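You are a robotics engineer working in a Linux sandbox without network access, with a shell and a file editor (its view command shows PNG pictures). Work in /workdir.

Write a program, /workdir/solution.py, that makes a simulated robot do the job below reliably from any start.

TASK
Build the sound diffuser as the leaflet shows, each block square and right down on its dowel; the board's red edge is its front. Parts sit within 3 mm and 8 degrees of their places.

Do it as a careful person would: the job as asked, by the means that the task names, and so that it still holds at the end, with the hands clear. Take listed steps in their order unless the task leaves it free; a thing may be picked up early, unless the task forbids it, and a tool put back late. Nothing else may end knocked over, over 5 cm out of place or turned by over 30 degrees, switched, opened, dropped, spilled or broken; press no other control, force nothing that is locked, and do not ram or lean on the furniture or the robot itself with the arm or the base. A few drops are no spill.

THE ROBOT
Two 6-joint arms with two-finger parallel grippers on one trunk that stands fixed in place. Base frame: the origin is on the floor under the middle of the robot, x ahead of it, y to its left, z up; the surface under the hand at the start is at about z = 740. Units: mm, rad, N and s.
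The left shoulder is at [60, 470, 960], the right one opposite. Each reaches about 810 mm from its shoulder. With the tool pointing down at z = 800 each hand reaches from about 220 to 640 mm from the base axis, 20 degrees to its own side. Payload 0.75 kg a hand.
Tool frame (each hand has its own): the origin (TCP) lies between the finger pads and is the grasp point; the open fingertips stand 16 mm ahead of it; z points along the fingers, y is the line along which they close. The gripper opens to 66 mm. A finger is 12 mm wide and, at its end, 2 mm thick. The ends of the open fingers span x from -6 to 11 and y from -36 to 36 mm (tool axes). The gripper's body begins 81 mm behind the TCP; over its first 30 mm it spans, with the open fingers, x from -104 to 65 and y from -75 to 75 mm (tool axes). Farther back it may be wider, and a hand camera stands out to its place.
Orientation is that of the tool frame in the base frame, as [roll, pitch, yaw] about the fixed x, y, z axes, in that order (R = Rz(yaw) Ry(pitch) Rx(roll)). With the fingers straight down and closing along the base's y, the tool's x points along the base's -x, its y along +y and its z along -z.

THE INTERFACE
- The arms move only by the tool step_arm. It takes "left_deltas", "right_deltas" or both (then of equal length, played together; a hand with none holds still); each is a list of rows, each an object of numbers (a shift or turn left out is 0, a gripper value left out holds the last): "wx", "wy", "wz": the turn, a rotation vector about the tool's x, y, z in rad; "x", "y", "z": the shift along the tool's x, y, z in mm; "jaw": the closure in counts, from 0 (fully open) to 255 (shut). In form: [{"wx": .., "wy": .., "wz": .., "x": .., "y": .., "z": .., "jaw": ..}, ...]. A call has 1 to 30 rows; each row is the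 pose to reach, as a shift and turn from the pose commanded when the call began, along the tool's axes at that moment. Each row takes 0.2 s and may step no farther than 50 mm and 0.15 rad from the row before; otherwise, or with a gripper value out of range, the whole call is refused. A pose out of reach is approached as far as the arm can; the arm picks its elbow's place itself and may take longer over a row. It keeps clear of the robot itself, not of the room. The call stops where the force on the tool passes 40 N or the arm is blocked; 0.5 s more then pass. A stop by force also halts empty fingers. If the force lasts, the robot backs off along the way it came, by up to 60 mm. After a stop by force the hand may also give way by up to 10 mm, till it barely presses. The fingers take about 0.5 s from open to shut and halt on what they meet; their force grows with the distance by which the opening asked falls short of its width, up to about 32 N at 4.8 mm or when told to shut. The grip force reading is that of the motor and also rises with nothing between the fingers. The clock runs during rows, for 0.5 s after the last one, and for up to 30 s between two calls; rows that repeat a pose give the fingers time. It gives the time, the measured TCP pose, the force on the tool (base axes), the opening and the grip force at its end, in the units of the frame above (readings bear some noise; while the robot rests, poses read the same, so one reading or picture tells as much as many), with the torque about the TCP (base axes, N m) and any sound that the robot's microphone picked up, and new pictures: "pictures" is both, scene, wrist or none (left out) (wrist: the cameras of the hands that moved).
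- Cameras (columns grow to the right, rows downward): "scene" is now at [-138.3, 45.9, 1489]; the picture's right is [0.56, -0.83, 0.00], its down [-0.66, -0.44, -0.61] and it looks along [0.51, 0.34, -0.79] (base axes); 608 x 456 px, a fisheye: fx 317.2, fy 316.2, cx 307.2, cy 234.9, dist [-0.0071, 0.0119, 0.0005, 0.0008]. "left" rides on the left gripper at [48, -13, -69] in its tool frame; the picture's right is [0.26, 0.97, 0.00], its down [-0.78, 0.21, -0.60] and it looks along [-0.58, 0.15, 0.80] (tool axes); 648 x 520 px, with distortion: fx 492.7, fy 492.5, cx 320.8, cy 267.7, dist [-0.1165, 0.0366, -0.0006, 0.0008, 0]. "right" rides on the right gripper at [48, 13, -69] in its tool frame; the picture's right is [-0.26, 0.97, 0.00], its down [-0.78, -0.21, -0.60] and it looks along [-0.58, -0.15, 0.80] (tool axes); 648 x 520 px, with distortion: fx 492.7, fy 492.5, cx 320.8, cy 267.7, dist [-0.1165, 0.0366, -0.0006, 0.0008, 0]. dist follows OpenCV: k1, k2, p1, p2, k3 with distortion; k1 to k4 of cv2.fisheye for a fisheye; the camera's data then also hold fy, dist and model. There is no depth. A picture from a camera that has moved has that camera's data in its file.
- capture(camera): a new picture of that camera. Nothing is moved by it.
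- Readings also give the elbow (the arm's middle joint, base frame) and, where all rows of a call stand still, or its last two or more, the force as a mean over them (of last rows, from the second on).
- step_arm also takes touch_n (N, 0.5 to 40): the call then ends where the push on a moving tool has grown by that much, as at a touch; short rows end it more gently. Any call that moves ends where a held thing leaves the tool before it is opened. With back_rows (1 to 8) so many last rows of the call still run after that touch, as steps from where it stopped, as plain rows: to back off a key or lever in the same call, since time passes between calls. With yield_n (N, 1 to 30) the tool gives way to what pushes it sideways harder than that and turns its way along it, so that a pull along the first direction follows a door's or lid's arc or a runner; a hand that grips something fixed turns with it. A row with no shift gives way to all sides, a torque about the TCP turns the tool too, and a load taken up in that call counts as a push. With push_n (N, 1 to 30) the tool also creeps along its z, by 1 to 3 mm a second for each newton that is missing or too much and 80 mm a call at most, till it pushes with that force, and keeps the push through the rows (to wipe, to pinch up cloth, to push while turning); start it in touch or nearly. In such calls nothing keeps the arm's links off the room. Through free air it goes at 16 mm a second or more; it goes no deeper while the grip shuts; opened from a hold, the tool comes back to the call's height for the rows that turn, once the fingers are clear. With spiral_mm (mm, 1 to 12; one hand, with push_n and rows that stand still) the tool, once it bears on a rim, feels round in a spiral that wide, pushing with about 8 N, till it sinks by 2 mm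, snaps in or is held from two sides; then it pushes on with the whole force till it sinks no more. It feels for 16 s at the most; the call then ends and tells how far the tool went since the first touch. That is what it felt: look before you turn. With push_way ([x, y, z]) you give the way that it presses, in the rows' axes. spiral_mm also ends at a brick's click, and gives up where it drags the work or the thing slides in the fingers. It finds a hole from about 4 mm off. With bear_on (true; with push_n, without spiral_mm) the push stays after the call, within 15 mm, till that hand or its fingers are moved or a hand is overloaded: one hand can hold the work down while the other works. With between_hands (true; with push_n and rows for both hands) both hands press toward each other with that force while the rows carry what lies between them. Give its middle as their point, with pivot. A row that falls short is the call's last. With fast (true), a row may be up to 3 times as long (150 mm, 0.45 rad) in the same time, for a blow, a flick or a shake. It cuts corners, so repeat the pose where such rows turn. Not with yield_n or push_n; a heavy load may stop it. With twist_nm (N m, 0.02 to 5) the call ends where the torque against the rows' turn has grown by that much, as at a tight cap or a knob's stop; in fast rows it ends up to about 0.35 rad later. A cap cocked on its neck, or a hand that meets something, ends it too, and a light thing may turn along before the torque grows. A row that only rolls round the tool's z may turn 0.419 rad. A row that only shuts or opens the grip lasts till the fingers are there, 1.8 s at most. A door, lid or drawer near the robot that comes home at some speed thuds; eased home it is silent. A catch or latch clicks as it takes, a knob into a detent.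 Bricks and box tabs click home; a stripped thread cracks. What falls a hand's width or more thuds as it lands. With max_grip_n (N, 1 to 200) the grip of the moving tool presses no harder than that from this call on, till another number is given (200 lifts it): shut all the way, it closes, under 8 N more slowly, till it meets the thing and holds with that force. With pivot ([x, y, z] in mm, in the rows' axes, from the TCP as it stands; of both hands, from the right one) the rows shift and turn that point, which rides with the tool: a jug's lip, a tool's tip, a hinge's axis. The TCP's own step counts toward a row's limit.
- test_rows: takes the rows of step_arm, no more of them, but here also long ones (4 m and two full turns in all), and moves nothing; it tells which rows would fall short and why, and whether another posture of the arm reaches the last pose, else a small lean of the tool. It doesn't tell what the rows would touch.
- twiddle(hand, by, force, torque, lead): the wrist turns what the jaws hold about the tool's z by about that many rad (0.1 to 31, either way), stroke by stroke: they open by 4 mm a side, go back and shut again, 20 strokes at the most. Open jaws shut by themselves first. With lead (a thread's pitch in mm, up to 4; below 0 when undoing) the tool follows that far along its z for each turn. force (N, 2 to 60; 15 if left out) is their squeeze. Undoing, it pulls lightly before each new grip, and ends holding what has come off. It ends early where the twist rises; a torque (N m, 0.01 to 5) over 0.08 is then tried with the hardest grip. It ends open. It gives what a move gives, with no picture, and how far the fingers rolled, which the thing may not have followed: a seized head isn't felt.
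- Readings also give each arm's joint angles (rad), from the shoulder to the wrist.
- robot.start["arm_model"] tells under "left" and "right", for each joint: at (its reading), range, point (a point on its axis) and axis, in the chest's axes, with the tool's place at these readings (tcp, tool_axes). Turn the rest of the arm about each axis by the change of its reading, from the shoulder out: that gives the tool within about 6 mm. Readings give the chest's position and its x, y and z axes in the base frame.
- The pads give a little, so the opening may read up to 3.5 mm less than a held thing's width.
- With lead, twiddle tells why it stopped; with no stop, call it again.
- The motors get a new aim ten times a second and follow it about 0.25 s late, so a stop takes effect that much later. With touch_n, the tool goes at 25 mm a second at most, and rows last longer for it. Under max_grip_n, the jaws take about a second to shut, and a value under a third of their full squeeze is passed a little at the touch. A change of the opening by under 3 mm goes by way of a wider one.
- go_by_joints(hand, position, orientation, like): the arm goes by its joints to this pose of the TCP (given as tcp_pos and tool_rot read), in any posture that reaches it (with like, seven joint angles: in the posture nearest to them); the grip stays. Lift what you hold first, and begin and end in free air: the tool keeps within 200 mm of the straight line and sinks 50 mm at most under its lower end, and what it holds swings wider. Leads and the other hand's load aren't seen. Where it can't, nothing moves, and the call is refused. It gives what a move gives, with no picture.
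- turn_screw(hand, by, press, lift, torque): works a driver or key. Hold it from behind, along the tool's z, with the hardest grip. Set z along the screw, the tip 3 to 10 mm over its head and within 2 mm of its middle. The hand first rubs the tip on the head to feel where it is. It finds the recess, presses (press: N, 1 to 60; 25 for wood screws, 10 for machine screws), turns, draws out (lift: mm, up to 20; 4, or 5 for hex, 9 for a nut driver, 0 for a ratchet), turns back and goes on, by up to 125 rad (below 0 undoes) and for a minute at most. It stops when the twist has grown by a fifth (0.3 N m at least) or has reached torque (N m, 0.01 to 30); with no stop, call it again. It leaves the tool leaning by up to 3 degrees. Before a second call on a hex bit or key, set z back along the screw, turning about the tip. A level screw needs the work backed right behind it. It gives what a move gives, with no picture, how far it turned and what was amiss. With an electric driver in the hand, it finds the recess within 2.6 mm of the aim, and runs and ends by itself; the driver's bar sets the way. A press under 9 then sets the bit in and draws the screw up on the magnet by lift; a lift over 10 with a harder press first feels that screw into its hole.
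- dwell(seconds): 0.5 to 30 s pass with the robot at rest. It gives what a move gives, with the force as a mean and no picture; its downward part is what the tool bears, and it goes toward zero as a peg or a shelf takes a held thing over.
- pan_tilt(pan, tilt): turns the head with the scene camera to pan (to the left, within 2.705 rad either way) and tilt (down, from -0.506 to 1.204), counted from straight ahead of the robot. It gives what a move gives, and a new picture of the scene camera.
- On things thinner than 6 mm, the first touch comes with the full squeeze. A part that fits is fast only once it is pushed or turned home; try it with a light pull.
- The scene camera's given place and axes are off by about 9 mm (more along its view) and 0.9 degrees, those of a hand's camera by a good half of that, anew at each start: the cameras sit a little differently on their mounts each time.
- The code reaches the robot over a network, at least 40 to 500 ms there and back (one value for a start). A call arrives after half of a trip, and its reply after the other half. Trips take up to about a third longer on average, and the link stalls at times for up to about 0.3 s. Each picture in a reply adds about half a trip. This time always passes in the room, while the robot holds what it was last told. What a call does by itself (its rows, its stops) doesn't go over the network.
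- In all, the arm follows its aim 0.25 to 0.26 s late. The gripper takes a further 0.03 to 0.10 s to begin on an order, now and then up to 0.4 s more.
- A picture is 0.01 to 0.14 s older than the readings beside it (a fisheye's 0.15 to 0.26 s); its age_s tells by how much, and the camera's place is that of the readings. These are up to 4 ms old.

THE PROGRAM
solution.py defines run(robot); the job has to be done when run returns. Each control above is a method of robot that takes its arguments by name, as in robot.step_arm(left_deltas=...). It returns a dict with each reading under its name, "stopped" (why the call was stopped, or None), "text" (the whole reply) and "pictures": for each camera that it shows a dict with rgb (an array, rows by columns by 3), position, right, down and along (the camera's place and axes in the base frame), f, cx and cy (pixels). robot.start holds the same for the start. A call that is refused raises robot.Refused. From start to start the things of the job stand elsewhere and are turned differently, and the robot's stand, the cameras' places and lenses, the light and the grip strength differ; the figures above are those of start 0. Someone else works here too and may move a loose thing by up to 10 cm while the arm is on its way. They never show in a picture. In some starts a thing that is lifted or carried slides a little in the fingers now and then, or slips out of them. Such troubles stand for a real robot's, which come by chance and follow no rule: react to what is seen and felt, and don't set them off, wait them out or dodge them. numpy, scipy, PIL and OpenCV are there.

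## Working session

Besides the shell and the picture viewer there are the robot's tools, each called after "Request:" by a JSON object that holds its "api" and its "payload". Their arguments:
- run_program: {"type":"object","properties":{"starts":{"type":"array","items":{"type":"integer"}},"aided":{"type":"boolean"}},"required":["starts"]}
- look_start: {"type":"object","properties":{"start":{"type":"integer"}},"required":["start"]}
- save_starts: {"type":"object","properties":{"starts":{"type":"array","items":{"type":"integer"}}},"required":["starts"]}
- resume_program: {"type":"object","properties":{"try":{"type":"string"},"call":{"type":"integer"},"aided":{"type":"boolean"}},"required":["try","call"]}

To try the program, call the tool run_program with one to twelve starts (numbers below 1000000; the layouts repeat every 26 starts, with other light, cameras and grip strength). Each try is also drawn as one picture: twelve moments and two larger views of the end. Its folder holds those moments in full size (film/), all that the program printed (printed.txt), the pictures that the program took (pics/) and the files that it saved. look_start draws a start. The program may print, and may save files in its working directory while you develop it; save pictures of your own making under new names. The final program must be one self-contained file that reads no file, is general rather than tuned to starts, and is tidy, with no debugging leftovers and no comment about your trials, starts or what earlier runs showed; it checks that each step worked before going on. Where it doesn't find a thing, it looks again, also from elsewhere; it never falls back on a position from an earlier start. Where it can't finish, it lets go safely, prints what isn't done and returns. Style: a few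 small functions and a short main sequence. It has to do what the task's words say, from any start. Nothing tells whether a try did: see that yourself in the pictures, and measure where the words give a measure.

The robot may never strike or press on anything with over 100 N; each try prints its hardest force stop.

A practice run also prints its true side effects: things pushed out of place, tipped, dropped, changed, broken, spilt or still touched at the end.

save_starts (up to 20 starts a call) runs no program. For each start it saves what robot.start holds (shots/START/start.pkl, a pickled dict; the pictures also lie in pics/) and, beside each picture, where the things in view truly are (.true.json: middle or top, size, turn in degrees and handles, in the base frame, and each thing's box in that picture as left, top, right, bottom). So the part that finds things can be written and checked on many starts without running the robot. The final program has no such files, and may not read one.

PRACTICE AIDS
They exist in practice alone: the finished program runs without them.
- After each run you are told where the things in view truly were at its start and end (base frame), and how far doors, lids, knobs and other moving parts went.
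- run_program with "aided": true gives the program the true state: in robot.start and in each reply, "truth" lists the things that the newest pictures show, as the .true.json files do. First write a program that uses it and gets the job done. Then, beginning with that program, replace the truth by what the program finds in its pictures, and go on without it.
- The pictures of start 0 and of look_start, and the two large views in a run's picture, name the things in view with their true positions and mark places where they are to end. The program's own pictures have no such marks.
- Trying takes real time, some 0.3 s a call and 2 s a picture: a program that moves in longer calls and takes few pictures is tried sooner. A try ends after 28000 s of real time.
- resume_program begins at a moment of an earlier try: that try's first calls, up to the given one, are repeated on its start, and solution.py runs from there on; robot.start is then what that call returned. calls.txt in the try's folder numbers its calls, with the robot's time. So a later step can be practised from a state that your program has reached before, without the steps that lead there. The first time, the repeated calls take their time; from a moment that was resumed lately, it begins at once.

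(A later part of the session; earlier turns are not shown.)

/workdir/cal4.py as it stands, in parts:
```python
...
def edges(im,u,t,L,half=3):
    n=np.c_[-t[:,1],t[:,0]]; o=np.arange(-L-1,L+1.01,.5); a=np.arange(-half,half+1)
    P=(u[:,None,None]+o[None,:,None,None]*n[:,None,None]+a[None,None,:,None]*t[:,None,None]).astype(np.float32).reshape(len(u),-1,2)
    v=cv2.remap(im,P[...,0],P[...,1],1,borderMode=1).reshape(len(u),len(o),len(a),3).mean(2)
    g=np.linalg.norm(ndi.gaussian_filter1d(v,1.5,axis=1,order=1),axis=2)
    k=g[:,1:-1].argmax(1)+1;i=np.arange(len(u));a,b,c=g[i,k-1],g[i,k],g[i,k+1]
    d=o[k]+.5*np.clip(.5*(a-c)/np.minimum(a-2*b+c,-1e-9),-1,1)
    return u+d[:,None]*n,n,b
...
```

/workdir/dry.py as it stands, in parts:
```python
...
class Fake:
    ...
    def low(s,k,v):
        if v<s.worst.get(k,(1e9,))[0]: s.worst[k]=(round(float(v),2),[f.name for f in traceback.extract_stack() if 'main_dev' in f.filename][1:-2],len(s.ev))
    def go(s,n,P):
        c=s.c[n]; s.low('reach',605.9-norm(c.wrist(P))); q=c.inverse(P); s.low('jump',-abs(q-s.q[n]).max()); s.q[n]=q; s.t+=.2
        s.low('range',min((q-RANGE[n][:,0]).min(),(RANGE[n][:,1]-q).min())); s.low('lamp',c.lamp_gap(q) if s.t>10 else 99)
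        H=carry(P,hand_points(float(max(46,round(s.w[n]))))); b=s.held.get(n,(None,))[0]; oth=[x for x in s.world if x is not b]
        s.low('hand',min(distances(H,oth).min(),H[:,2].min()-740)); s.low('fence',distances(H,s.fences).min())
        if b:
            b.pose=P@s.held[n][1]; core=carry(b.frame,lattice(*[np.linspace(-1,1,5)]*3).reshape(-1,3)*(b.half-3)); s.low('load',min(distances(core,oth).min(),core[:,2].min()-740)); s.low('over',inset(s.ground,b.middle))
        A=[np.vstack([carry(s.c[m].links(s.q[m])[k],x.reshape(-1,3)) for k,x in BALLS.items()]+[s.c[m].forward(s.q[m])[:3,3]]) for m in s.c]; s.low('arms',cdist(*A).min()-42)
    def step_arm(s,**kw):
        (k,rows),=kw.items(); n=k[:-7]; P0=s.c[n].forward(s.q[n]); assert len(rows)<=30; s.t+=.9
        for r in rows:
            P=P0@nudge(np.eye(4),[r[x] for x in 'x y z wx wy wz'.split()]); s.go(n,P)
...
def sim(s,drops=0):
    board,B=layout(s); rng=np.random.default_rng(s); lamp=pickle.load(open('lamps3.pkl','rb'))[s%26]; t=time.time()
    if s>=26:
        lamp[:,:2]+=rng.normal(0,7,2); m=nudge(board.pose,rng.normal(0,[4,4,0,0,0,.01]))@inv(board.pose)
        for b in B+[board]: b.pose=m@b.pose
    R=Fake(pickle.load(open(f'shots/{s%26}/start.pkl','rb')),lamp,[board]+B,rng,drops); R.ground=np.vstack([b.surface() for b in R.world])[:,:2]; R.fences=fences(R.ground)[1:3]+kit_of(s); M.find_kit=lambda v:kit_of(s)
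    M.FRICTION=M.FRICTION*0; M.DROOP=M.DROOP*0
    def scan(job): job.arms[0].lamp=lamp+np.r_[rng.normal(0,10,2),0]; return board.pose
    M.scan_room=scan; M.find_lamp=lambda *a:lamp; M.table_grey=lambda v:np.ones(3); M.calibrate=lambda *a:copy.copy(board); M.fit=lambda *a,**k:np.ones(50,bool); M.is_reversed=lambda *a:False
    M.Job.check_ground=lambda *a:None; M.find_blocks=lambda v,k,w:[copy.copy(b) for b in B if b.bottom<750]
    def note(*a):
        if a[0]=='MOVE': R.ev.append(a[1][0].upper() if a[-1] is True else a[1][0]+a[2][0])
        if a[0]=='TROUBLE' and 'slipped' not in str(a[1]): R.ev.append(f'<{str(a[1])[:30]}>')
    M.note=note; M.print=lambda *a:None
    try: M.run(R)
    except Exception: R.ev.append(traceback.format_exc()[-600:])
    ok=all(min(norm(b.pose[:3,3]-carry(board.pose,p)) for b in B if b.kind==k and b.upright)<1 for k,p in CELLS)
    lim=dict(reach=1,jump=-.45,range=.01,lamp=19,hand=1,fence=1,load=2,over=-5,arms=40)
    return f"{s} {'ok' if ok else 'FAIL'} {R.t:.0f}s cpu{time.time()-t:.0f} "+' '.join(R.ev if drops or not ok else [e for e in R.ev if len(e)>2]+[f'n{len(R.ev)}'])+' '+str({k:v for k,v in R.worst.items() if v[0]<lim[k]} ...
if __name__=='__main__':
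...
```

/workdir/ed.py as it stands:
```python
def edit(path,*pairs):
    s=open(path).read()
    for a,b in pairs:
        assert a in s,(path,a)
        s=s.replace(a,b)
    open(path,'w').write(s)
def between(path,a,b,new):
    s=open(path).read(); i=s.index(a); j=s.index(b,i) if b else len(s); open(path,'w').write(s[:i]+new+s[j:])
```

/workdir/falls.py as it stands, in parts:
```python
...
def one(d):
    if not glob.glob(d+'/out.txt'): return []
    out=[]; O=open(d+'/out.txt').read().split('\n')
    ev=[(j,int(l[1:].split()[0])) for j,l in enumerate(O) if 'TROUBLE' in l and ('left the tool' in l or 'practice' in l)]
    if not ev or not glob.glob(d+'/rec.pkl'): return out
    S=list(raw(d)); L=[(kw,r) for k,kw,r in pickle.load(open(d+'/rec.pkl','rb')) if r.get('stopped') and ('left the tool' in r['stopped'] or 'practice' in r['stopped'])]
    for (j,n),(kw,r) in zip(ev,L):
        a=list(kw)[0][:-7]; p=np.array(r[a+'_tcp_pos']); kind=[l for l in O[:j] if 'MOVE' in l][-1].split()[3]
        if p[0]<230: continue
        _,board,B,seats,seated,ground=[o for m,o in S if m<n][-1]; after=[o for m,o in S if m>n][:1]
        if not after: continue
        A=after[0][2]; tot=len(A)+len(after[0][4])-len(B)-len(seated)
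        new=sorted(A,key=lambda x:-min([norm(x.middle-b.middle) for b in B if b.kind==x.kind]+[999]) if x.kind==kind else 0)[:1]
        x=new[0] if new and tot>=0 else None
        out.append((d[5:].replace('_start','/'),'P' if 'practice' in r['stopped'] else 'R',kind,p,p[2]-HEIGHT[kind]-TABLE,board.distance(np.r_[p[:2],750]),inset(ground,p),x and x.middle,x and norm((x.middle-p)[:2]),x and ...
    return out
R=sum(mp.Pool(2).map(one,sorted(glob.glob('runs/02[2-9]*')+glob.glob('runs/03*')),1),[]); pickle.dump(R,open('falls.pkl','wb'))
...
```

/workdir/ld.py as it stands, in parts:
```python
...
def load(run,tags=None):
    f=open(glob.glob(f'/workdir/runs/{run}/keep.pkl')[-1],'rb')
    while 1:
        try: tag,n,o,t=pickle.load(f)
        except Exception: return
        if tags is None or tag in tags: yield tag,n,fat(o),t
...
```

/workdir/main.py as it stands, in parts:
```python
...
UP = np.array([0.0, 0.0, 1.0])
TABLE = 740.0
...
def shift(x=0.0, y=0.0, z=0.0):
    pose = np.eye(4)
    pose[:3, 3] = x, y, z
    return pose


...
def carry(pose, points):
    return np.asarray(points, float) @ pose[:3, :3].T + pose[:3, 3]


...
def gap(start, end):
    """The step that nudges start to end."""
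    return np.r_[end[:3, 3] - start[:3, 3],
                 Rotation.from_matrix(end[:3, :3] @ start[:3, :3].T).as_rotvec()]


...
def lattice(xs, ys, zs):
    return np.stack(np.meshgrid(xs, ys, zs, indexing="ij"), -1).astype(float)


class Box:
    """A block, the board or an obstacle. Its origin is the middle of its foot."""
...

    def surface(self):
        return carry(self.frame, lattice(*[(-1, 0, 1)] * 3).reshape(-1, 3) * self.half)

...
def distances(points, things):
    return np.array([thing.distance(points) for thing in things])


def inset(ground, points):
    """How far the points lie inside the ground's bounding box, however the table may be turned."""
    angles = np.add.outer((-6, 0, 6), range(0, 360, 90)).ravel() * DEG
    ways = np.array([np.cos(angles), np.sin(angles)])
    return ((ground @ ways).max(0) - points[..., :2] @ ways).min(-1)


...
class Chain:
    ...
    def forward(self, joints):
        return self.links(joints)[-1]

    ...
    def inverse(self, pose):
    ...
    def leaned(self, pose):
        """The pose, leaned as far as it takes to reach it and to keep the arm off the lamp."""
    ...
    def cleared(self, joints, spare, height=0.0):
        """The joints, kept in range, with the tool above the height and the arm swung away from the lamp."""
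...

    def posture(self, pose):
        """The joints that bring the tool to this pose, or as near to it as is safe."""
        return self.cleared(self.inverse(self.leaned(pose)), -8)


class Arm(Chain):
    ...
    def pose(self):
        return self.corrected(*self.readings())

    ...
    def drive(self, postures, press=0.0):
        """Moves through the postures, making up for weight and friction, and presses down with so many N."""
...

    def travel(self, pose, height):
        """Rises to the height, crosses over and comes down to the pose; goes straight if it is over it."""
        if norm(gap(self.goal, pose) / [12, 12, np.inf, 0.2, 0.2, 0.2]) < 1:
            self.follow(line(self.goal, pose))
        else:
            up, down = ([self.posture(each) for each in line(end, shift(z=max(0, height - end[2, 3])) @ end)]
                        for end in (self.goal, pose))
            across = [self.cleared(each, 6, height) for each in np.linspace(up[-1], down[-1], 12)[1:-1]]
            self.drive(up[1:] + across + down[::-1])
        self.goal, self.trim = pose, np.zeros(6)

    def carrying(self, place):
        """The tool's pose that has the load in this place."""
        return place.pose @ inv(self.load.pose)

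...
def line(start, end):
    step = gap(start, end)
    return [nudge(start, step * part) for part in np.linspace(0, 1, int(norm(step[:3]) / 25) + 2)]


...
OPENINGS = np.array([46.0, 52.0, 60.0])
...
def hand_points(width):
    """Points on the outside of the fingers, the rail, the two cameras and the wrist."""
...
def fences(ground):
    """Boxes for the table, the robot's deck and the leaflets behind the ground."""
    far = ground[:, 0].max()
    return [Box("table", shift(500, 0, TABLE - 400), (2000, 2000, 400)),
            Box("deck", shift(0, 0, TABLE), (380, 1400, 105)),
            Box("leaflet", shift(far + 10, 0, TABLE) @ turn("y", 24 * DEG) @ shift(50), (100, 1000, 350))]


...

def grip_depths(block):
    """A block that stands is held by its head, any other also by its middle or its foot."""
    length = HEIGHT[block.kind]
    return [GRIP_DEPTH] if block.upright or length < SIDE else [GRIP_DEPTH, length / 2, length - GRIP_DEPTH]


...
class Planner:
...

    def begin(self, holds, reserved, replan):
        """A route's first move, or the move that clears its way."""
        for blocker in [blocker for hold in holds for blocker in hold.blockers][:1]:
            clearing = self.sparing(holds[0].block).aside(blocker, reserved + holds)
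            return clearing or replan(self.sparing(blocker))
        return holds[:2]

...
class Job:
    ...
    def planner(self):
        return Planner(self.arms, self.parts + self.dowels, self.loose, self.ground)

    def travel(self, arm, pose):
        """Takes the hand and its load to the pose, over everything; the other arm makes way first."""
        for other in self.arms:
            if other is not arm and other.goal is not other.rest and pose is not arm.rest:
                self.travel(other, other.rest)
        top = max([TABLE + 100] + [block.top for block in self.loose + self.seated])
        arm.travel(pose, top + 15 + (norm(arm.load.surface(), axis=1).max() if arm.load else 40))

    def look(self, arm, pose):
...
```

```bash
cd /workdir && cat > /tmp/q.py <<'E'
from ed import edit
edit('falls.py',("""    for (j,n),(kw,r) in zip(ev,L):
        a=list(kw)[0][:-7]; p=np.array(r[a+'_tcp_pos']); kind""","""    for (j,n) in ev:
        if 'practice' in O[j]: p=np.array(eval([l for l in O[:j] if 'DROP' in l][-1].split('DROP')[1])); r=dict(stopped='practice')
        else: kw,r=L.pop(0); p=np.array(r[list(kw)[0][:-7]+'_tcp_pos'])
        kind"""))
E
python3 - < /tmp/q.py; OMP_NUM_THREADS=1 timeout 570 python3 falls.py 2>&1 | tail -30
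```

```text
101
LOST ('022/1005', 'P', 'teal') [571. 338. 938.] [124. 100.  59.]
LOST ('025/1045', 'P', 'brown') [410. 194. 939.] [ 99.   0. 113.]
LOST ('027/1052', 'P', 'teal') [396. 197. 915.] [100.  54.  83.]
LOST ('028/1050', 'P', 'cream') [490.  51. 898.] [134.   0. 143.]
LOST ('028/1058', 'P', 'teal') [524. 223. 937.] [122.   2. 156.]
LOST ('028/1064', 'R', 'brown') [382. -88. 968.] [128. 155.  51.]
LOST ('031/324', 'R', 'brown') [363. 194. 954.] [114.  85.  49.]
board -99 40 1 lost 0 onboard 0 [152]
board 40 70 7 lost 0 onboard 5 [9, 22, 27, 32, 33, 104, 279]
board 70 100 5 lost 1 onboard 2 [8, 23, 211, 217]
board 100 125 6 lost 1 onboard 1 [3, 61, 127, 162, 205]
board 125 300 11 lost 1 onboard 0 [68, 73, 85, 90, 113, 122, 127, 136, 149, 220]
table -99 40 17 lost 0 onboard 0 [2, 3, 5, 5, 5, 5, 6, 7, 7, 8, 9, 9, 9, 10, 10, 12, 40]
table 40 70 5 lost 0 onboard 0 [3, 7, 12, 21, 52]
table 70 100 10 lost 0 onboard 0 [2, 4, 6, 7, 13, 20, 33, 44, 48, 87]
table 100 125 18 lost 3 onboard 0 [7, 8, 11, 12, 15, 24, 33, 39, 43, 89, 97, 97, 128, 144, 148]
table 125 300 21 lost 1 onboard 1 [2, 2, 3, 6, 8, 8, 10, 12, 15, 16, 52, 54, 57, 65, 74, 84, 115, 136, 156, 192]
```

```bash
cd /workdir && cp -r src src_031 && cp main.py final_031.py && cat > /tmp/q.py <<'E'
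from ed import edit
edit('dry.py',("s.low('over',inset(s.ground,b.middle))","""s.low('over',inset(s.ground,b.middle))
            if any(f.name=='travel' for f in traceback.extract_stack()):
                s.risk.append((b.bottom-740,np.exp(-(inset(s.ground,b.middle)+30)/(.6*max(1,b.bottom-740)))))
                if norm(P[:2,3]-s.last[:2,3])>3: s.low('pass',min(distances(H,oth).min(),distances(core,oth).min()-3))
        s.last=P"""),("s.ev=[]","s.ev=[]; s.risk=[]"),("arms=40)","arms=40,**{'pass':15})"),("cpu{time.time()-t:.0f} ","cpu{time.time()-t:.0f} rows{len(R.risk)} high{np.mean([r[0]>95 for r in R.risk]):.2f} risk{np.mean([r[1] for r in R.risk]):.3f} "))
E
python3 - < /tmp/q.py; OMP_NUM_THREADS=1 timeout 550 python3 dry.py 0 0 2 5 12 | cut -c1-300
cat > /tmp/q.py <<'E'
from ed import edit
edit('src/a_geo.py',('''    def surface(self):
        return carry(self.frame, lattice(*[(-1, 0, 1)] * 3).reshape(-1, 3) * self.half)''','''    def surface(self, ticks=(-1, 0, 1)):
        return carry(self.frame, lattice(ticks, ticks, ticks).reshape(-1, 3) * self.half)'''))
edit('src/b_arm.py',('''    def posture(self, pose):
        """The joints that bring the tool to this pose, or as near to it as is safe."""
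        return self.cleared(self.inverse(self.leaned(pose)), -8)
''','''    def posture(self, pose, spare=-8):
        """The joints that bring the tool to this pose, or as near to it as is safe."""
        return self.cleared(self.inverse(self.leaned(pose)), spare)
'''),('''    def travel(self, pose, height):
''','''    def is_over(self, pose):
        return norm(gap(self.goal, pose) / [12, 12, np.inf, 0.2, 0.2, 0.2]) < 1

    def travel(self, pose, height):
'''),('''        if norm(gap(self.goal, pose) / [12, 12, np.inf, 0.2, 0.2, 0.2]) < 1:
            self.follow''','''        if self.is_over(pose):
            self.follow'''),('''    def carrying(self, place):''','''    def haul(self, pose, path):
        """Rises to the path, goes along it and comes down to the pose."""
        up, down = (list(map(self.posture, line(*ends))) for ends in ((self.goal, path[0]), (path[-1], pose)))
        self.drive(up[1:] + [self.posture(each, 6) for each in path] + down)
        self.goal, self.trim = pose, np.zeros(6)

    def carrying(self, place):'''))
edit('src/e_plan.py',('''def grip_depths(block):''','''def lift_needed(arm, tool, things):
    """How far the tool has to be raised for the hand and its load to pass the things."""
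    points = np.vstack([hand_points(OPENINGS[0]), arm.load.surface(np.linspace(-1, 1, 5))])
    for lift in range(0, 180, 8):
        raised = arm.footing @ arm.forward(arm.posture(shift(z=lift) @ tool, 6))
        if distances(carry(raised, points), things).min() > 20:
            break
    return lift


def grip_depths(block):'''),('''    def begin(self, holds, reserved, replan):''','''    def risk(self, load):
        """A measure of how easily the load would tumble off the table if it slipped here."""
        return np.exp(-(inset(self.ground, load.middle) + 30) / (0.6 * (load.bottom - TABLE)))

    def path(self, arm, end):
        """Tool poses that carry the arm's load over to the end, low and away from the table's edges."""
        ends, paths = (arm.goal, end), []
        loads = [carry(tool, arm.load.surface())[:, :2] for tool in ends]
        things = self.things + fences(np.vstack([self.ground] + loads))
        direct = [arm.footing @ arm.forward(joints) for joints in np.linspace(*map(arm.posture, ends), 20)]
        bow = np.outer(np.sin(np.linspace(0, np.pi, len(direct))), np.cross(gap(*ends)[:3], UP))
        for bulge in (0, -0.15, 0.15, -0.3, 0.3, -0.5, 0.5):
            tools = [shift(*bulge * aside) @ tool for aside, tool in zip(bow, direct)]
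            if not bulge or all(map(arm.reaches, tools[1:-1])):
                lifts = ndimage.maximum_filter1d([lift_needed(arm, tool, things) for tool in tools], 3)
                paths.append([shift(z=lift) @ tool for lift, tool in zip(lifts, tools)])
        return min(paths, key=lambda path: sum(self.risk(Box(arm.load.kind, tool @ arm.load.pose))
                                               for tool in path))

    def begin(self, holds, reserved, replan):'''))
edit('src/f_job.py',('''        top = max([TABLE + 100] + [block.top for block in self.loose + self.seated])
        arm.travel(pose, top + 15 + (norm(arm.load.surface(), axis=1).max() if arm.load else 40))
''','''        if arm.load and not arm.is_over(pose):
            arm.haul(pose, self.planner().path(arm, pose))
        else:
            arm.travel(pose, 55 + max([TABLE + 100] + [block.top for block in self.loose + self.seated]))
'''),('to the pose, over everything; the other','to the pose, clear of everything; the other'))
E
python3 - < /tmp/q.py; ./mk.sh; awk 'length>110' main.py; OMP_NUM_THREADS=1 timeout 550 python3 dry.py 0 0 2 5 12 | cut -c1-400
```

```text
0 ok 1516s cpu30 rows442 high0.77 risk0.163 n21 {}
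2 ok 1569s cpu31 rows490 high0.78 risk0.143 n22 {'lamp': (17.79, ['build', 'put', 'travel', 'travel'], 15)}
5 ok 1364s cpu24 rows417 high0.77 risk0.192 n19 {'lamp': (18.13, ['build', 'put', 'travel', 'travel'], 9)}
12 ok 1538s cpu27 rows432 high0.76 risk0.176 n21 {}
0 ok 1534s cpu40 rows534 high0.22 risk0.046 n21 {}
2 ok 1587s cpu38 rows588 high0.24 risk0.041 n22 {'lamp': (18.37, ['build', 'take', 'travel', 'travel'], 15), 'pass': (11.2, ['build', 'put', 'travel', 'haul'], 15)}
5 ok 1381s cpu32 rows508 high0.34 risk0.079 n19 {'lamp': (18.97, ['build', 'take', 'travel', 'travel'], 9)}
12 ok 1557s cpu40 rows531 high0.26 risk0.062 n21 {}
```

```bash
cd /workdir && ls && wc -l src/* && cat mk.sh
```

```text
__pycache__
an1.py
base.py
cal1.pkl
cal1.py
cal2.py
cal3.py
cal4.py
cal5.py
calls.py
cams.pkl
chk.py
col.pkl
cover.py
dev.py
drop1.txt
drop2.txt
drops.txt
droptest.py
dry.py
dry1.txt
ed.py
falls.pkl
falls.py
final_026.py
final_031.py
grounds.pkl
kin.py
kits.pkl
lamp115.pkl
lamps.pkl
lamps.py
lamps2.pkl
lamps3.pkl
lay.py
ld.py
main.py
main_dev.py
mem.txt
mem2.txt
mk.sh
mont.py
pics
reach.py
refind.py
reload.pkl
reload.py
rep.py
ring.pkl
ring.py
rp.sh
runs
seg.sh
shots
sim1.txt
sim2.txt
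sim3.txt
simplan.py
slips.py
solution.py
src
src_017
src_018
src_021
src_023
src_024
src_025
src_026
src_028
src_030
src_031
st1005.pkl
st1056.pkl
st119.pkl
start0
states.pkl
t1.py
t2.py
t3.py
t4.py
v
z_survey.py
z_survey2.py
  180 src/a_geo.py
  276 src/b_arm.py
  288 src/c_view.py
  189 src/d_find.py
  275 src/e_plan.py
  330 src/f_job.py
   60 src/z_main.py
 1598 total
#!/bin/bash
# dev build: main_dev.py keeps note()/keep() lines; main.py has them stripped
cd /workdir
cat src/*.py > main_dev.py
grep -vE '^\s*(note|keep)\(' main_dev.py > main.py
if [ "$1" = final ]; then cp main.py solution.py; else cp dev.py solution.py; fi
```

```bash
cd /workdir && cat src/a_geo.py src/b_arm.py
```

```text
"""Builds the sound diffuser: fifteen blocks, the shortest first, each onto its dowel.

Both arms first calibrate themselves on the board's dowels. The left hand sets all blocks; one
that it cannot take where it stands is first moved to a better spot. Poses are 4 x 4 matrices.
"""
import collections
import contextlib
import copy
import functools
import itertools
import operator

import cv2
import numpy as np
from numpy.linalg import inv, norm
from scipy import ndimage
from scipy.optimize import least_squares
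from scipy.spatial.distance import cdist
from scipy.spatial.transform import Rotation

DEG = np.pi / 180
UP = np.array([0.0, 0.0, 1.0])
TABLE = 740.0

# The leaflet: its steps in order, and its view from above with the red edge below the last row.
HEIGHT = {"cream": 25.0, "orange": 50.0, "teal": 75.0, "brown": 100.0}
LEAFLET = (("brown", "orange", "teal", "cream"),
           ("cream", "teal", "brown", "orange"),
           ("teal", "brown", "cream", "teal"),
           (None, "cream", "orange", "brown"))
SIDE, ROUNDING, PITCH = 38.0, 1.0, 40.0
BOARD_SIZE, DOWEL_LENGTH, DOWEL_RADIUS = (180.0, 180.0, 18.0), 12.0, 4.0
CELLS = [(kind, np.array([(j - 1.5) * PITCH, (1.5 - i) * PITCH, BOARD_SIZE[2]]))
         for i, row in enumerate(LEAFLET) for j, kind in enumerate(row) if kind]
DOWEL_HEADS = np.array([place + [0, 0, DOWEL_LENGTH - 0.6] for _, place in CELLS])


class Trouble(Exception):
    """A step did not go as planned."""


# ---------------------------------------------------------------- geometry

def shift(x=0.0, y=0.0, z=0.0):
    pose = np.eye(4)
    pose[:3, 3] = x, y, z
    return pose


def turn(axis, angle):
    i, j = {"x": (1, 2), "y": (2, 0), "z": (0, 1)}[axis]
    pose = np.eye(4)
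    pose[i, i] = pose[j, j] = np.cos(angle)
    pose[j, i] = np.sin(angle)
    pose[i, j] = -pose[j, i]
    return pose


def carry(pose, points):
    return np.asarray(points, float) @ pose[:3, :3].T + pose[:3, 3]


def nudge(pose, step):
    """The pose shifted by step[:3] and turned about its own origin by the vector step[3:6]."""
    moved = shift(*step[:3]) @ pose
    moved[:3, :3] = Rotation.from_rotvec(step[3:6]).as_matrix() @ pose[:3, :3]
    return moved


def gap(start, end):
    """The step that nudges start to end."""
    return np.r_[end[:3, 3] - start[:3, 3],
                 Rotation.from_matrix(end[:3, :3] @ start[:3, :3].T).as_rotvec()]


def unit(vectors):
    return vectors / np.maximum(norm(vectors, axis=-1, keepdims=True), 1e-9)


def heading(vector):
    return np.arctan2(vector[1], vector[0])


def lattice(xs, ys, zs):
    return np.stack(np.meshgrid(xs, ys, zs, indexing="ij"), -1).astype(float)


class Box:
    """A block, the board or an obstacle. Its origin is the middle of its foot."""

    def __init__(self, kind, pose, size=None):
        self.kind, self.pose = kind, pose
        self.half = np.array(size or (SIDE, SIDE, HEIGHT[kind])) / 2

    @property
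    def frame(self):
        return self.pose @ shift(z=self.half[2])

    @property
    def middle(self):
        return self.pose[:3, 3] + self.half[2] * self.pose[:3, 2]

    @property
    def top(self):
        return self.middle[2] + abs(self.pose[2, :3]) @ self.half

    @property
    def bottom(self):
        return 2 * self.middle[2] - self.top

    @property
    def upright(self):
        return self.pose[2, 2] > 0.99

    def reverse(self):
        self.pose = self.frame @ turn("x", np.pi) @ shift(z=-self.half[2])

    def distance(self, points):
        beyond = np.maximum(abs((points - self.middle) @ self.pose[:3, :3]) - self.half, 0)
        return np.sqrt(beyond ** 2 @ np.ones(3))

    def surface(self, ticks=(-1, 0, 1)):
        return carry(self.frame, lattice(ticks, ticks, ticks).reshape(-1, 3) * self.half)

    def outline(self, eye):
        """Points on the outline, evenly spread as seen from the eye, with its direction and normal."""
        eye = (eye - self.middle) @ self.pose[:3, :3]
        found, spacing = [], min(1 / 60, 4 / norm(eye))
        for axis, signs in itertools.product(np.eye(3), itertools.product((1, -1), repeat=2)):
            corner = np.insert(signs, axis.argmax(), 0)
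            if np.sum(corner * eye > self.half) == 1:
                core, end = corner * (self.half - ROUNDING), self.half @ axis - 2 - spacing * norm(eye) / 2
                across = np.cross(axis, core - eye)
                normal = unit(across) * np.sign(across @ corner)
                first, last = np.arctan2([-end, end] - eye @ axis, norm(across))
                found += [(core + ROUNDING * normal + (eye + norm(across) * np.tan(way)) * axis, axis, normal)
                          for way in np.linspace(first, last, int((last - first) / spacing) + 2)]
        points, ways, normals = np.swapaxes(np.reshape(found, (-1, 3, 3)) @ self.pose[:3, :3].T, 0, 1)
        return points + self.middle, ways, normals

    def hides(self, eye, points, margin=0.0):
        start = (eye - self.middle) @ self.pose[:3, :3]
        ray = (points - eye) @ self.pose[:3, :3] + 1e-9
        a, b = (-self.half - margin - start) / ray, (self.half + margin - start) / ray
        enter, leave = np.minimum(a, b).max(-1), np.maximum(a, b).min(-1)
        return (enter < leave) & (enter < 1) & (leave > 0)


class Dowel(Box):
    """The bare dowel of a seat. It has the colour of the cream blocks."""

    def __init__(self, seat):
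        super().__init__("cream", seat.pose, (2 * DOWEL_RADIUS, 2 * DOWEL_RADIUS, DOWEL_LENGTH))

    def outline(self, eye):
        angles = heading(self.middle - eye) + np.r_[-90, -90, 90, 90, -80:81:20] * DEG
        outward = np.c_[np.cos(angles), np.sin(angles), 0 * angles]
        heights = np.r_[4, 8, 4, 8, [DOWEL_LENGTH - ROUNDING] * 9]
        cores = self.pose[:3, 3] + (DOWEL_RADIUS - ROUNDING) * outward + np.outer(heights, UP)
        ways = np.vstack([[UP] * 4, np.cross(outward[4:], UP)])
        normals = unit(np.cross(ways, cores - eye))
        normals *= np.sign((normals * outward).sum(1, keepdims=True))
        return cores + ROUNDING * normals, ways, normals


def but(things, one):
    return [thing for thing in things if thing is not one]


def distances(points, things):
    return np.array([thing.distance(points) for thing in things])


def inset(ground, points):
    """How far the points lie inside the ground's bounding box, however the table may be turned."""
    angles = np.add.outer((-6, 0, 6), range(0, 360, 90)).ravel() * DEG
    ways = np.array([np.cos(angles), np.sin(angles)])
    return ((ground @ ways).max(0) - points[..., :2] @ ways).min(-1)


# ---------------------------------------------------------------- arms

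UPPER_ARM, FOREARM, HAND, REACH = (60.0, 0.0, 300.0), 300.0, 200.0, 601.5
JOINT_RANGE = np.array([[-0.05, -1.7, 0.3, -2.8, 0.15, -2.8], [2.0, 1.205, 3.0, 2.8, 2.12, 2.8]])
# How far the joints trail their command: for each N m of weight, and by friction.
DROOP = np.array([0, 3.5, 1.0, 10.0, 4.0, 0]) / 1000
FRICTION = np.array([2.5, 18.5, 5.5, 2, 3.5, 2.5]) / 1000
RUN_UP = np.array([6, 20, 17, 14, 19, 10]) / 1000
PINCH = shift(3.5, 0, 14)
WIDE_OPEN = 66.0
# A finger's outline for shut jaws: outer edge, tip, inner edge.
FINGER_EDGES = np.array([[(14.63, 15.0, -15), (8.31, 2.39, 15.45)],
                         [(7.5, -0.31, 15.45), (-0.4, -0.31, 15.45)],
                         [(-1.32, -0.31, 15.45), (-18.25, 4.25, -33.3)]])
# Balls that fill the upper arm, the two halves of the forearm and the hand's body, by link.
BALL = 21.0
BALLS = {1: lattice([-8, 30], [-39, -13, 13, 39], [260, 285, 310]),
         2: lattice([0], [-28, 0, 28], np.arange(0, 200, 25)),
         3: lattice([0], [-20, 0, 20], np.arange(-100, 1, 25)),
         6: np.array([(-88, 0, -120), (0, 58, -95), (0, -58, -95), (48, 0, -80), (-45, 0, -180)])}
# How far the arm keeps from the lamp: as a rule, and where there is no other way.
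LAMP_MARGINS = (25.0, 20.0, 15.0)
# Spread of an arm's errors: camera mount, joint zeros, sag under load, footing.
ERROR_SPREAD = np.r_[[6] * 3, [0.5 * DEG] * 3, [2 * DEG] * 6, [0.3 * DEG] * 4, 3, 3, 3, [0.5 * DEG] * 3]


def pointing(yaw, tilt):
    """Fingers down, then tilted outward along the heading yaw."""
    return turn("z", yaw) @ turn("y", np.pi - tilt)


def finger_edges(width):
    return np.array([(FINGER_EDGES + [0, width / 2, 0]) * [1, side, 1] for side in (1, -1)])


class Chain:
    """The kinematics of one arm, with what is known of its errors."""

    def __init__(self, name):
        self.name, self.sign = name, {"left": -1, "right": 1}[name]
        self.shoulder = np.array([60.0, -470.0 * self.sign, 960.0])
        self.grey, self.bumps = None, []
        self.lamp, self.lamp_doubt, self.lamp_margin = None, 20.0, LAMP_MARGINS[0]
        along = unit(np.array([-0.5765, -0.1527 * self.sign, 0.8027]))
        right = unit(np.cross(along, [0, 0, 1]))
        self.bracket = shift(47.8, 12.66 * self.sign, -69.2)
        self.bracket[:3, :3] = np.c_[right, np.cross(along, right), along]
        self.adopt(np.zeros(len(ERROR_SPREAD)))

    def adopt(self, errors):
        self.errors, self.mount = errors, nudge(self.bracket, errors)
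        self.footing = nudge(shift(*self.shoulder), errors[16:]) @ shift(*-self.shoulder)

    def links(self, joints):
        """The frames of the six joints and of the tool."""
        offsets = (self.shoulder, (), UPPER_ARM, (0, 0, FOREARM), (), ())
        frames = [np.eye(4)]
        for offset, axis, angle in zip(offsets, "zyyzyz", joints):
            angle *= self.sign if axis == "z" else 1
            frames.append(frames[-1] @ shift(*offset) @ turn(axis, angle))
        return frames[1:] + [frames[-1] @ shift(z=HAND)]

    def forward(self, joints):
        return self.links(joints)[-1]

    def jacobian(self, links, point):
        axes = np.array([link[:3, 2] * self.sign if axis == "z" else link[:3, 1]
                         for link, axis in zip(links, "zyyzyz")])
        return np.c_[np.cross(axes, point - np.array(links)[:6, :3, 3]), axes].T

    def wrist(self, pose):
        return carry(inv(self.footing) @ pose, (0, 0, -HAND)) - self.shoulder

    def inverse(self, pose):
        wrist, upper = self.wrist(pose), norm(UPPER_ARM)
        crook = np.arctan2(UPPER_ARM[0], UPPER_ARM[2])
        span = min(norm(wrist), REACH + 1)
        bend = np.arccos((span ** 2 - upper ** 2 - FOREARM ** 2) / (2 * upper * FOREARM))
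        lift = (np.arctan2(norm(wrist[:2]), wrist[2])
                - np.arctan2(FOREARM * np.sin(bend), upper + FOREARM * np.cos(bend)))
        rest = (turn("z", heading(wrist)) @ turn("y", lift + bend)).T @ inv(self.footing) @ pose
        return np.array([self.sign * heading(wrist), lift - crook, bend + crook,
                         self.sign * heading(rest[:2, 2]), np.arccos(np.clip(rest[2, 2], -1, 1)),
                         self.sign * np.arctan2(rest[2, 1], -rest[2, 0])])

    def lamp_gap(self, joints):
        """How far the arm stays from the lamp at the least."""
        if self.lamp is None or joints[0] > 1.1:
            return np.inf
        links = self.links(joints)
        middles = np.vstack([carry(links[k], balls.reshape(-1, 3)) for k, balls in BALLS.items()])
        return cdist(middles, self.lamp).min() - BALL - self.lamp_doubt

    def reaches(self, pose, spare=0.0):
        if norm(self.wrist(pose)) > REACH - spare:
            return False
        joints, (low, high) = self.inverse(pose), JOINT_RANGE + self.errors[6:12]
        return np.all((joints > low) & (joints < high)) and self.lamp_gap(joints) > self.lamp_margin

    def leaned(self, pose):
        """The pose, leaned as far as it takes to reach it and to keep the arm off the lamp."""
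        for _ in range(60):
            way = pose[:3, 3] - self.shoulder
            if norm(self.wrist(pose)) <= REACH:
                if self.lamp_gap(self.inverse(pose)) > self.lamp_margin - 6:
                    break
                way = np.array([-way[1], way[0], 0])
            pose = nudge(pose, np.r_[0, 0, 0, unit(np.cross(pose[:3, 2], way)) * DEG])
        return pose

    def cleared(self, joints, spare, height=0.0):
        """The joints, kept in range, with the tool above the height and the arm swung away from the lamp."""
        joints = np.clip(joints, *JOINT_RANGE + self.errors[6:12] + [[-0.03], [0.03]])
        while self.forward(joints)[2, 3] < height and joints[1] > JOINT_RANGE[0, 1]:
            joints[1] -= 0.005
        while self.lamp_gap(joints) < self.lamp_margin + spare:
            joints[0] += 0.01
        return joints

    def weight(self, joints):
        """The torque of the arm's own weight on each joint."""
        links = self.links(joints)
        masses = ((1, 0.8, carry(links[1], (42, 0, 210))), (2, 0.75, carry(links[2], (0, 0, 180))),
                  (4, 0.75, carry(links[5], (-8, 0, 85))))
        return sum(-0.0098 * mass * self.jacobian(links, middle)[2] * (np.arange(6) <= last)
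                   for last, mass, middle in masses)

    def misreading(self, joints):
        """How far the joints truly stand from their readings."""
        return self.errors[6:12] + np.r_[0, self.errors[12:16], 0] * self.weight(joints)

    def corrected(self, read_pose, joints):
        """Where the tool truly is at these readings."""
        true = self.forward(joints + self.misreading(joints))
        return self.footing @ true @ inv(self.forward(joints)) @ read_pose

    def posture(self, pose, spare=-8):
        """The joints that bring the tool to this pose, or as near to it as is safe."""
        return self.cleared(self.inverse(self.leaned(pose)), spare)


class Arm(Chain):
    """One arm with its gripper and its camera."""

    def __init__(self, robot, name):
        super().__init__(name)
        self.robot, self.reply = robot, robot.start
        self.rest = shift(220, -280 * self.sign, 1000) @ pointing(-0.2 * self.sign, 0)
        self.order = self.goal = self.joints = self.load = None
        self.way, self.trim = np.zeros(6), np.zeros(6)

    def read(self, what):
        return np.array(self.reply[f"{self.name}_{what}"], float)

    def readings(self):
        pose = shift(*self.read("tcp_pos"))
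        pose[:3, :3] = Rotation.from_euler("xyz", self.read("tool_rot")).as_matrix()
        return pose, np.delete(self.read("joint angles"), 2)

    @property
    def pose(self):
        return self.corrected(*self.readings())

    def restart(self, pose):
        """Goes to a pose in free air by an absolute command, on which later rows build."""
        joints = self.posture(pose)
        order = joints - self.misreading(joints) - DROOP * self.weight(joints)
        target = self.forward(order)
        self.heed(self.robot.go_by_joints(
            hand=self.name, position=target[:3, 3].tolist(), like=np.insert(order, 2, 0).tolist(),
            orientation=Rotation.from_matrix(target[:3, :3]).as_euler("xyz").tolist()))
        self.order, self.goal, self.joints, self.trim = order, pose, joints, np.zeros(6)

    def heed(self, reply):
        """Takes in the reply to a move. After a stop, the command is where the arm stands."""
        self.reply = reply
        if reply["stopped"] or "out of reach" in reply["text"]:
            self.order = self.joints = self.readings()[1]
            self.goal, self.way = self.pose, -self.way
            if "blocked" in reply["text"] and self.lamp_gap(self.inverse(self.pose)) < LAMP_MARGINS[0]:
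                self.lamp_doubt += 8
            raise Trouble(f"the {self.name} arm: {reply['stopped'] or 'out of reach'}")

    def strides(self, start, end):
        """Joint commands from start to end, each within one row of the last."""
        for count in itertools.count(1):
            orders = np.linspace(start, end, count + 1)
            frames = [self.forward(order) for order in orders]
            steps = np.array([gap(a, b) for a, b in zip(frames, frames[1:])])
            if np.all(norm(steps.reshape(-1, 2, 3), axis=2) < [30, 0.14]):
                return list(orders[1:])

    def send(self, orders, **extra):
        """Plays joint commands as rows."""
        orders = [order for pair in zip([self.order] + orders, orders) for order in self.strides(*pair)]
        for first in range(0, len(orders), 30):
            part, back = orders[first:first + 30], inv(self.forward(self.order))
            rows = [dict(zip(("x", "y", "z", "wx", "wy", "wz"),
                             gap(np.eye(4), back @ self.forward(order)).tolist()), **extra)
                    for order in part]
            self.heed(self.robot.step_arm(**{f"{self.name}_deltas": rows}))
            self.order = part[-1]

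    def drive(self, postures, press=0.0):
        """Moves through the postures, making up for weight and friction, and presses down with so many N."""
        orders, links = [], self.links(postures[-1])
        pressing = -press * self.jacobian(links, (links[-1] @ PINCH)[:3, 3])[2] / 1000
        for joints in postures + postures[-1:]:
            self.way, self.joints = np.clip(self.way + (joints - self.joints) / 0.002, -1, 1), joints
            lead = FRICTION * self.way + DROOP * (pressing - self.weight(joints)) + self.trim
            orders.append(joints - self.misreading(joints) + lead)
        self.send(orders)

    def follow(self, poses, press=0.0):
        self.goal = poses[-1]
        self.drive([self.posture(pose) for pose in poses], press)

    def is_over(self, pose):
        return norm(gap(self.goal, pose) / [12, 12, np.inf, 0.2, 0.2, 0.2]) < 1

    def travel(self, pose, height):
        """Rises to the height, crosses over and comes down to the pose; goes straight if it is over it."""
        if self.is_over(pose):
            self.follow(line(self.goal, pose))
        else:
            up, down = ([self.posture(each) for each in line(end, shift(z=max(0, height - end[2, 3])) @ end)]
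                        for end in (self.goal, pose))
            across = [self.cleared(each, 6, height) for each in np.linspace(up[-1], down[-1], 12)[1:-1]]
            self.drive(up[1:] + across + down[::-1])
        self.goal, self.trim = pose, np.zeros(6)

    def haul(self, pose, path):
        """Rises to the path, goes along it and comes down to the pose."""
        up, down = (list(map(self.posture, line(*ends))) for ends in ((self.goal, path[0]), (path[-1], pose)))
        self.drive(up[1:] + [self.posture(each, 6) for each in path] + down)
        self.goal, self.trim = pose, np.zeros(6)

    def carrying(self, place):
        """The tool's pose that has the load in this place."""
        return place.pose @ inv(self.load.pose)

    def miss(self, pose, tip):
        """How far the point tip of the tool is from where the pose would have it."""
        return carry(self.pose, tip) - carry(pose, tip)

    def settle(self, pose, tip, tolerance):
        """Comes up to the pose as if to sink on from it, again and again, till the tip is in place."""
        self.goal, joints = pose, self.posture(pose)
        run_up = RUN_UP * np.where(self.posture(shift(z=-8) @ pose) - joints < -0.001, -1, 1)
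        run_up[1] = RUN_UP[1]
        for attempt in range(16):
            self.drive([joints - part * run_up for part in (1, 1, 0.5, 0)])
            miss = self.miss(pose, tip)
            note("  settle", miss, gap(pose, self.pose)[3:] / DEG)
            if norm(miss / [1, 1, 3]) < tolerance * (1 + attempt / 8 + (attempt / 10) ** 3):
                return
            if miss[2] > 20:
                break
            excess = self.inverse(self.pose) - self.inverse(pose)
            self.trim -= np.clip(excess, -0.02, 0.02) / (1 + attempt / 2)
        raise Trouble(f"the {self.name} hand does not come to its place")

    def open(self, width):
        self.send([self.order] * 4, jaw=int(np.interp(width, (0, 38, 50, 66), (255, 110, 60, 0))))

    def look(self):
        self.reply = self.robot.dwell(seconds=0.5)
        picture = self.robot.capture(camera=self.name)["pictures"][self.name]
        return View(self, picture)


def line(start, end):
    step = gap(start, end)
    return [nudge(start, step * part) for part in np.linspace(0, 1, int(norm(step[:3]) / 25) + 2)]
```

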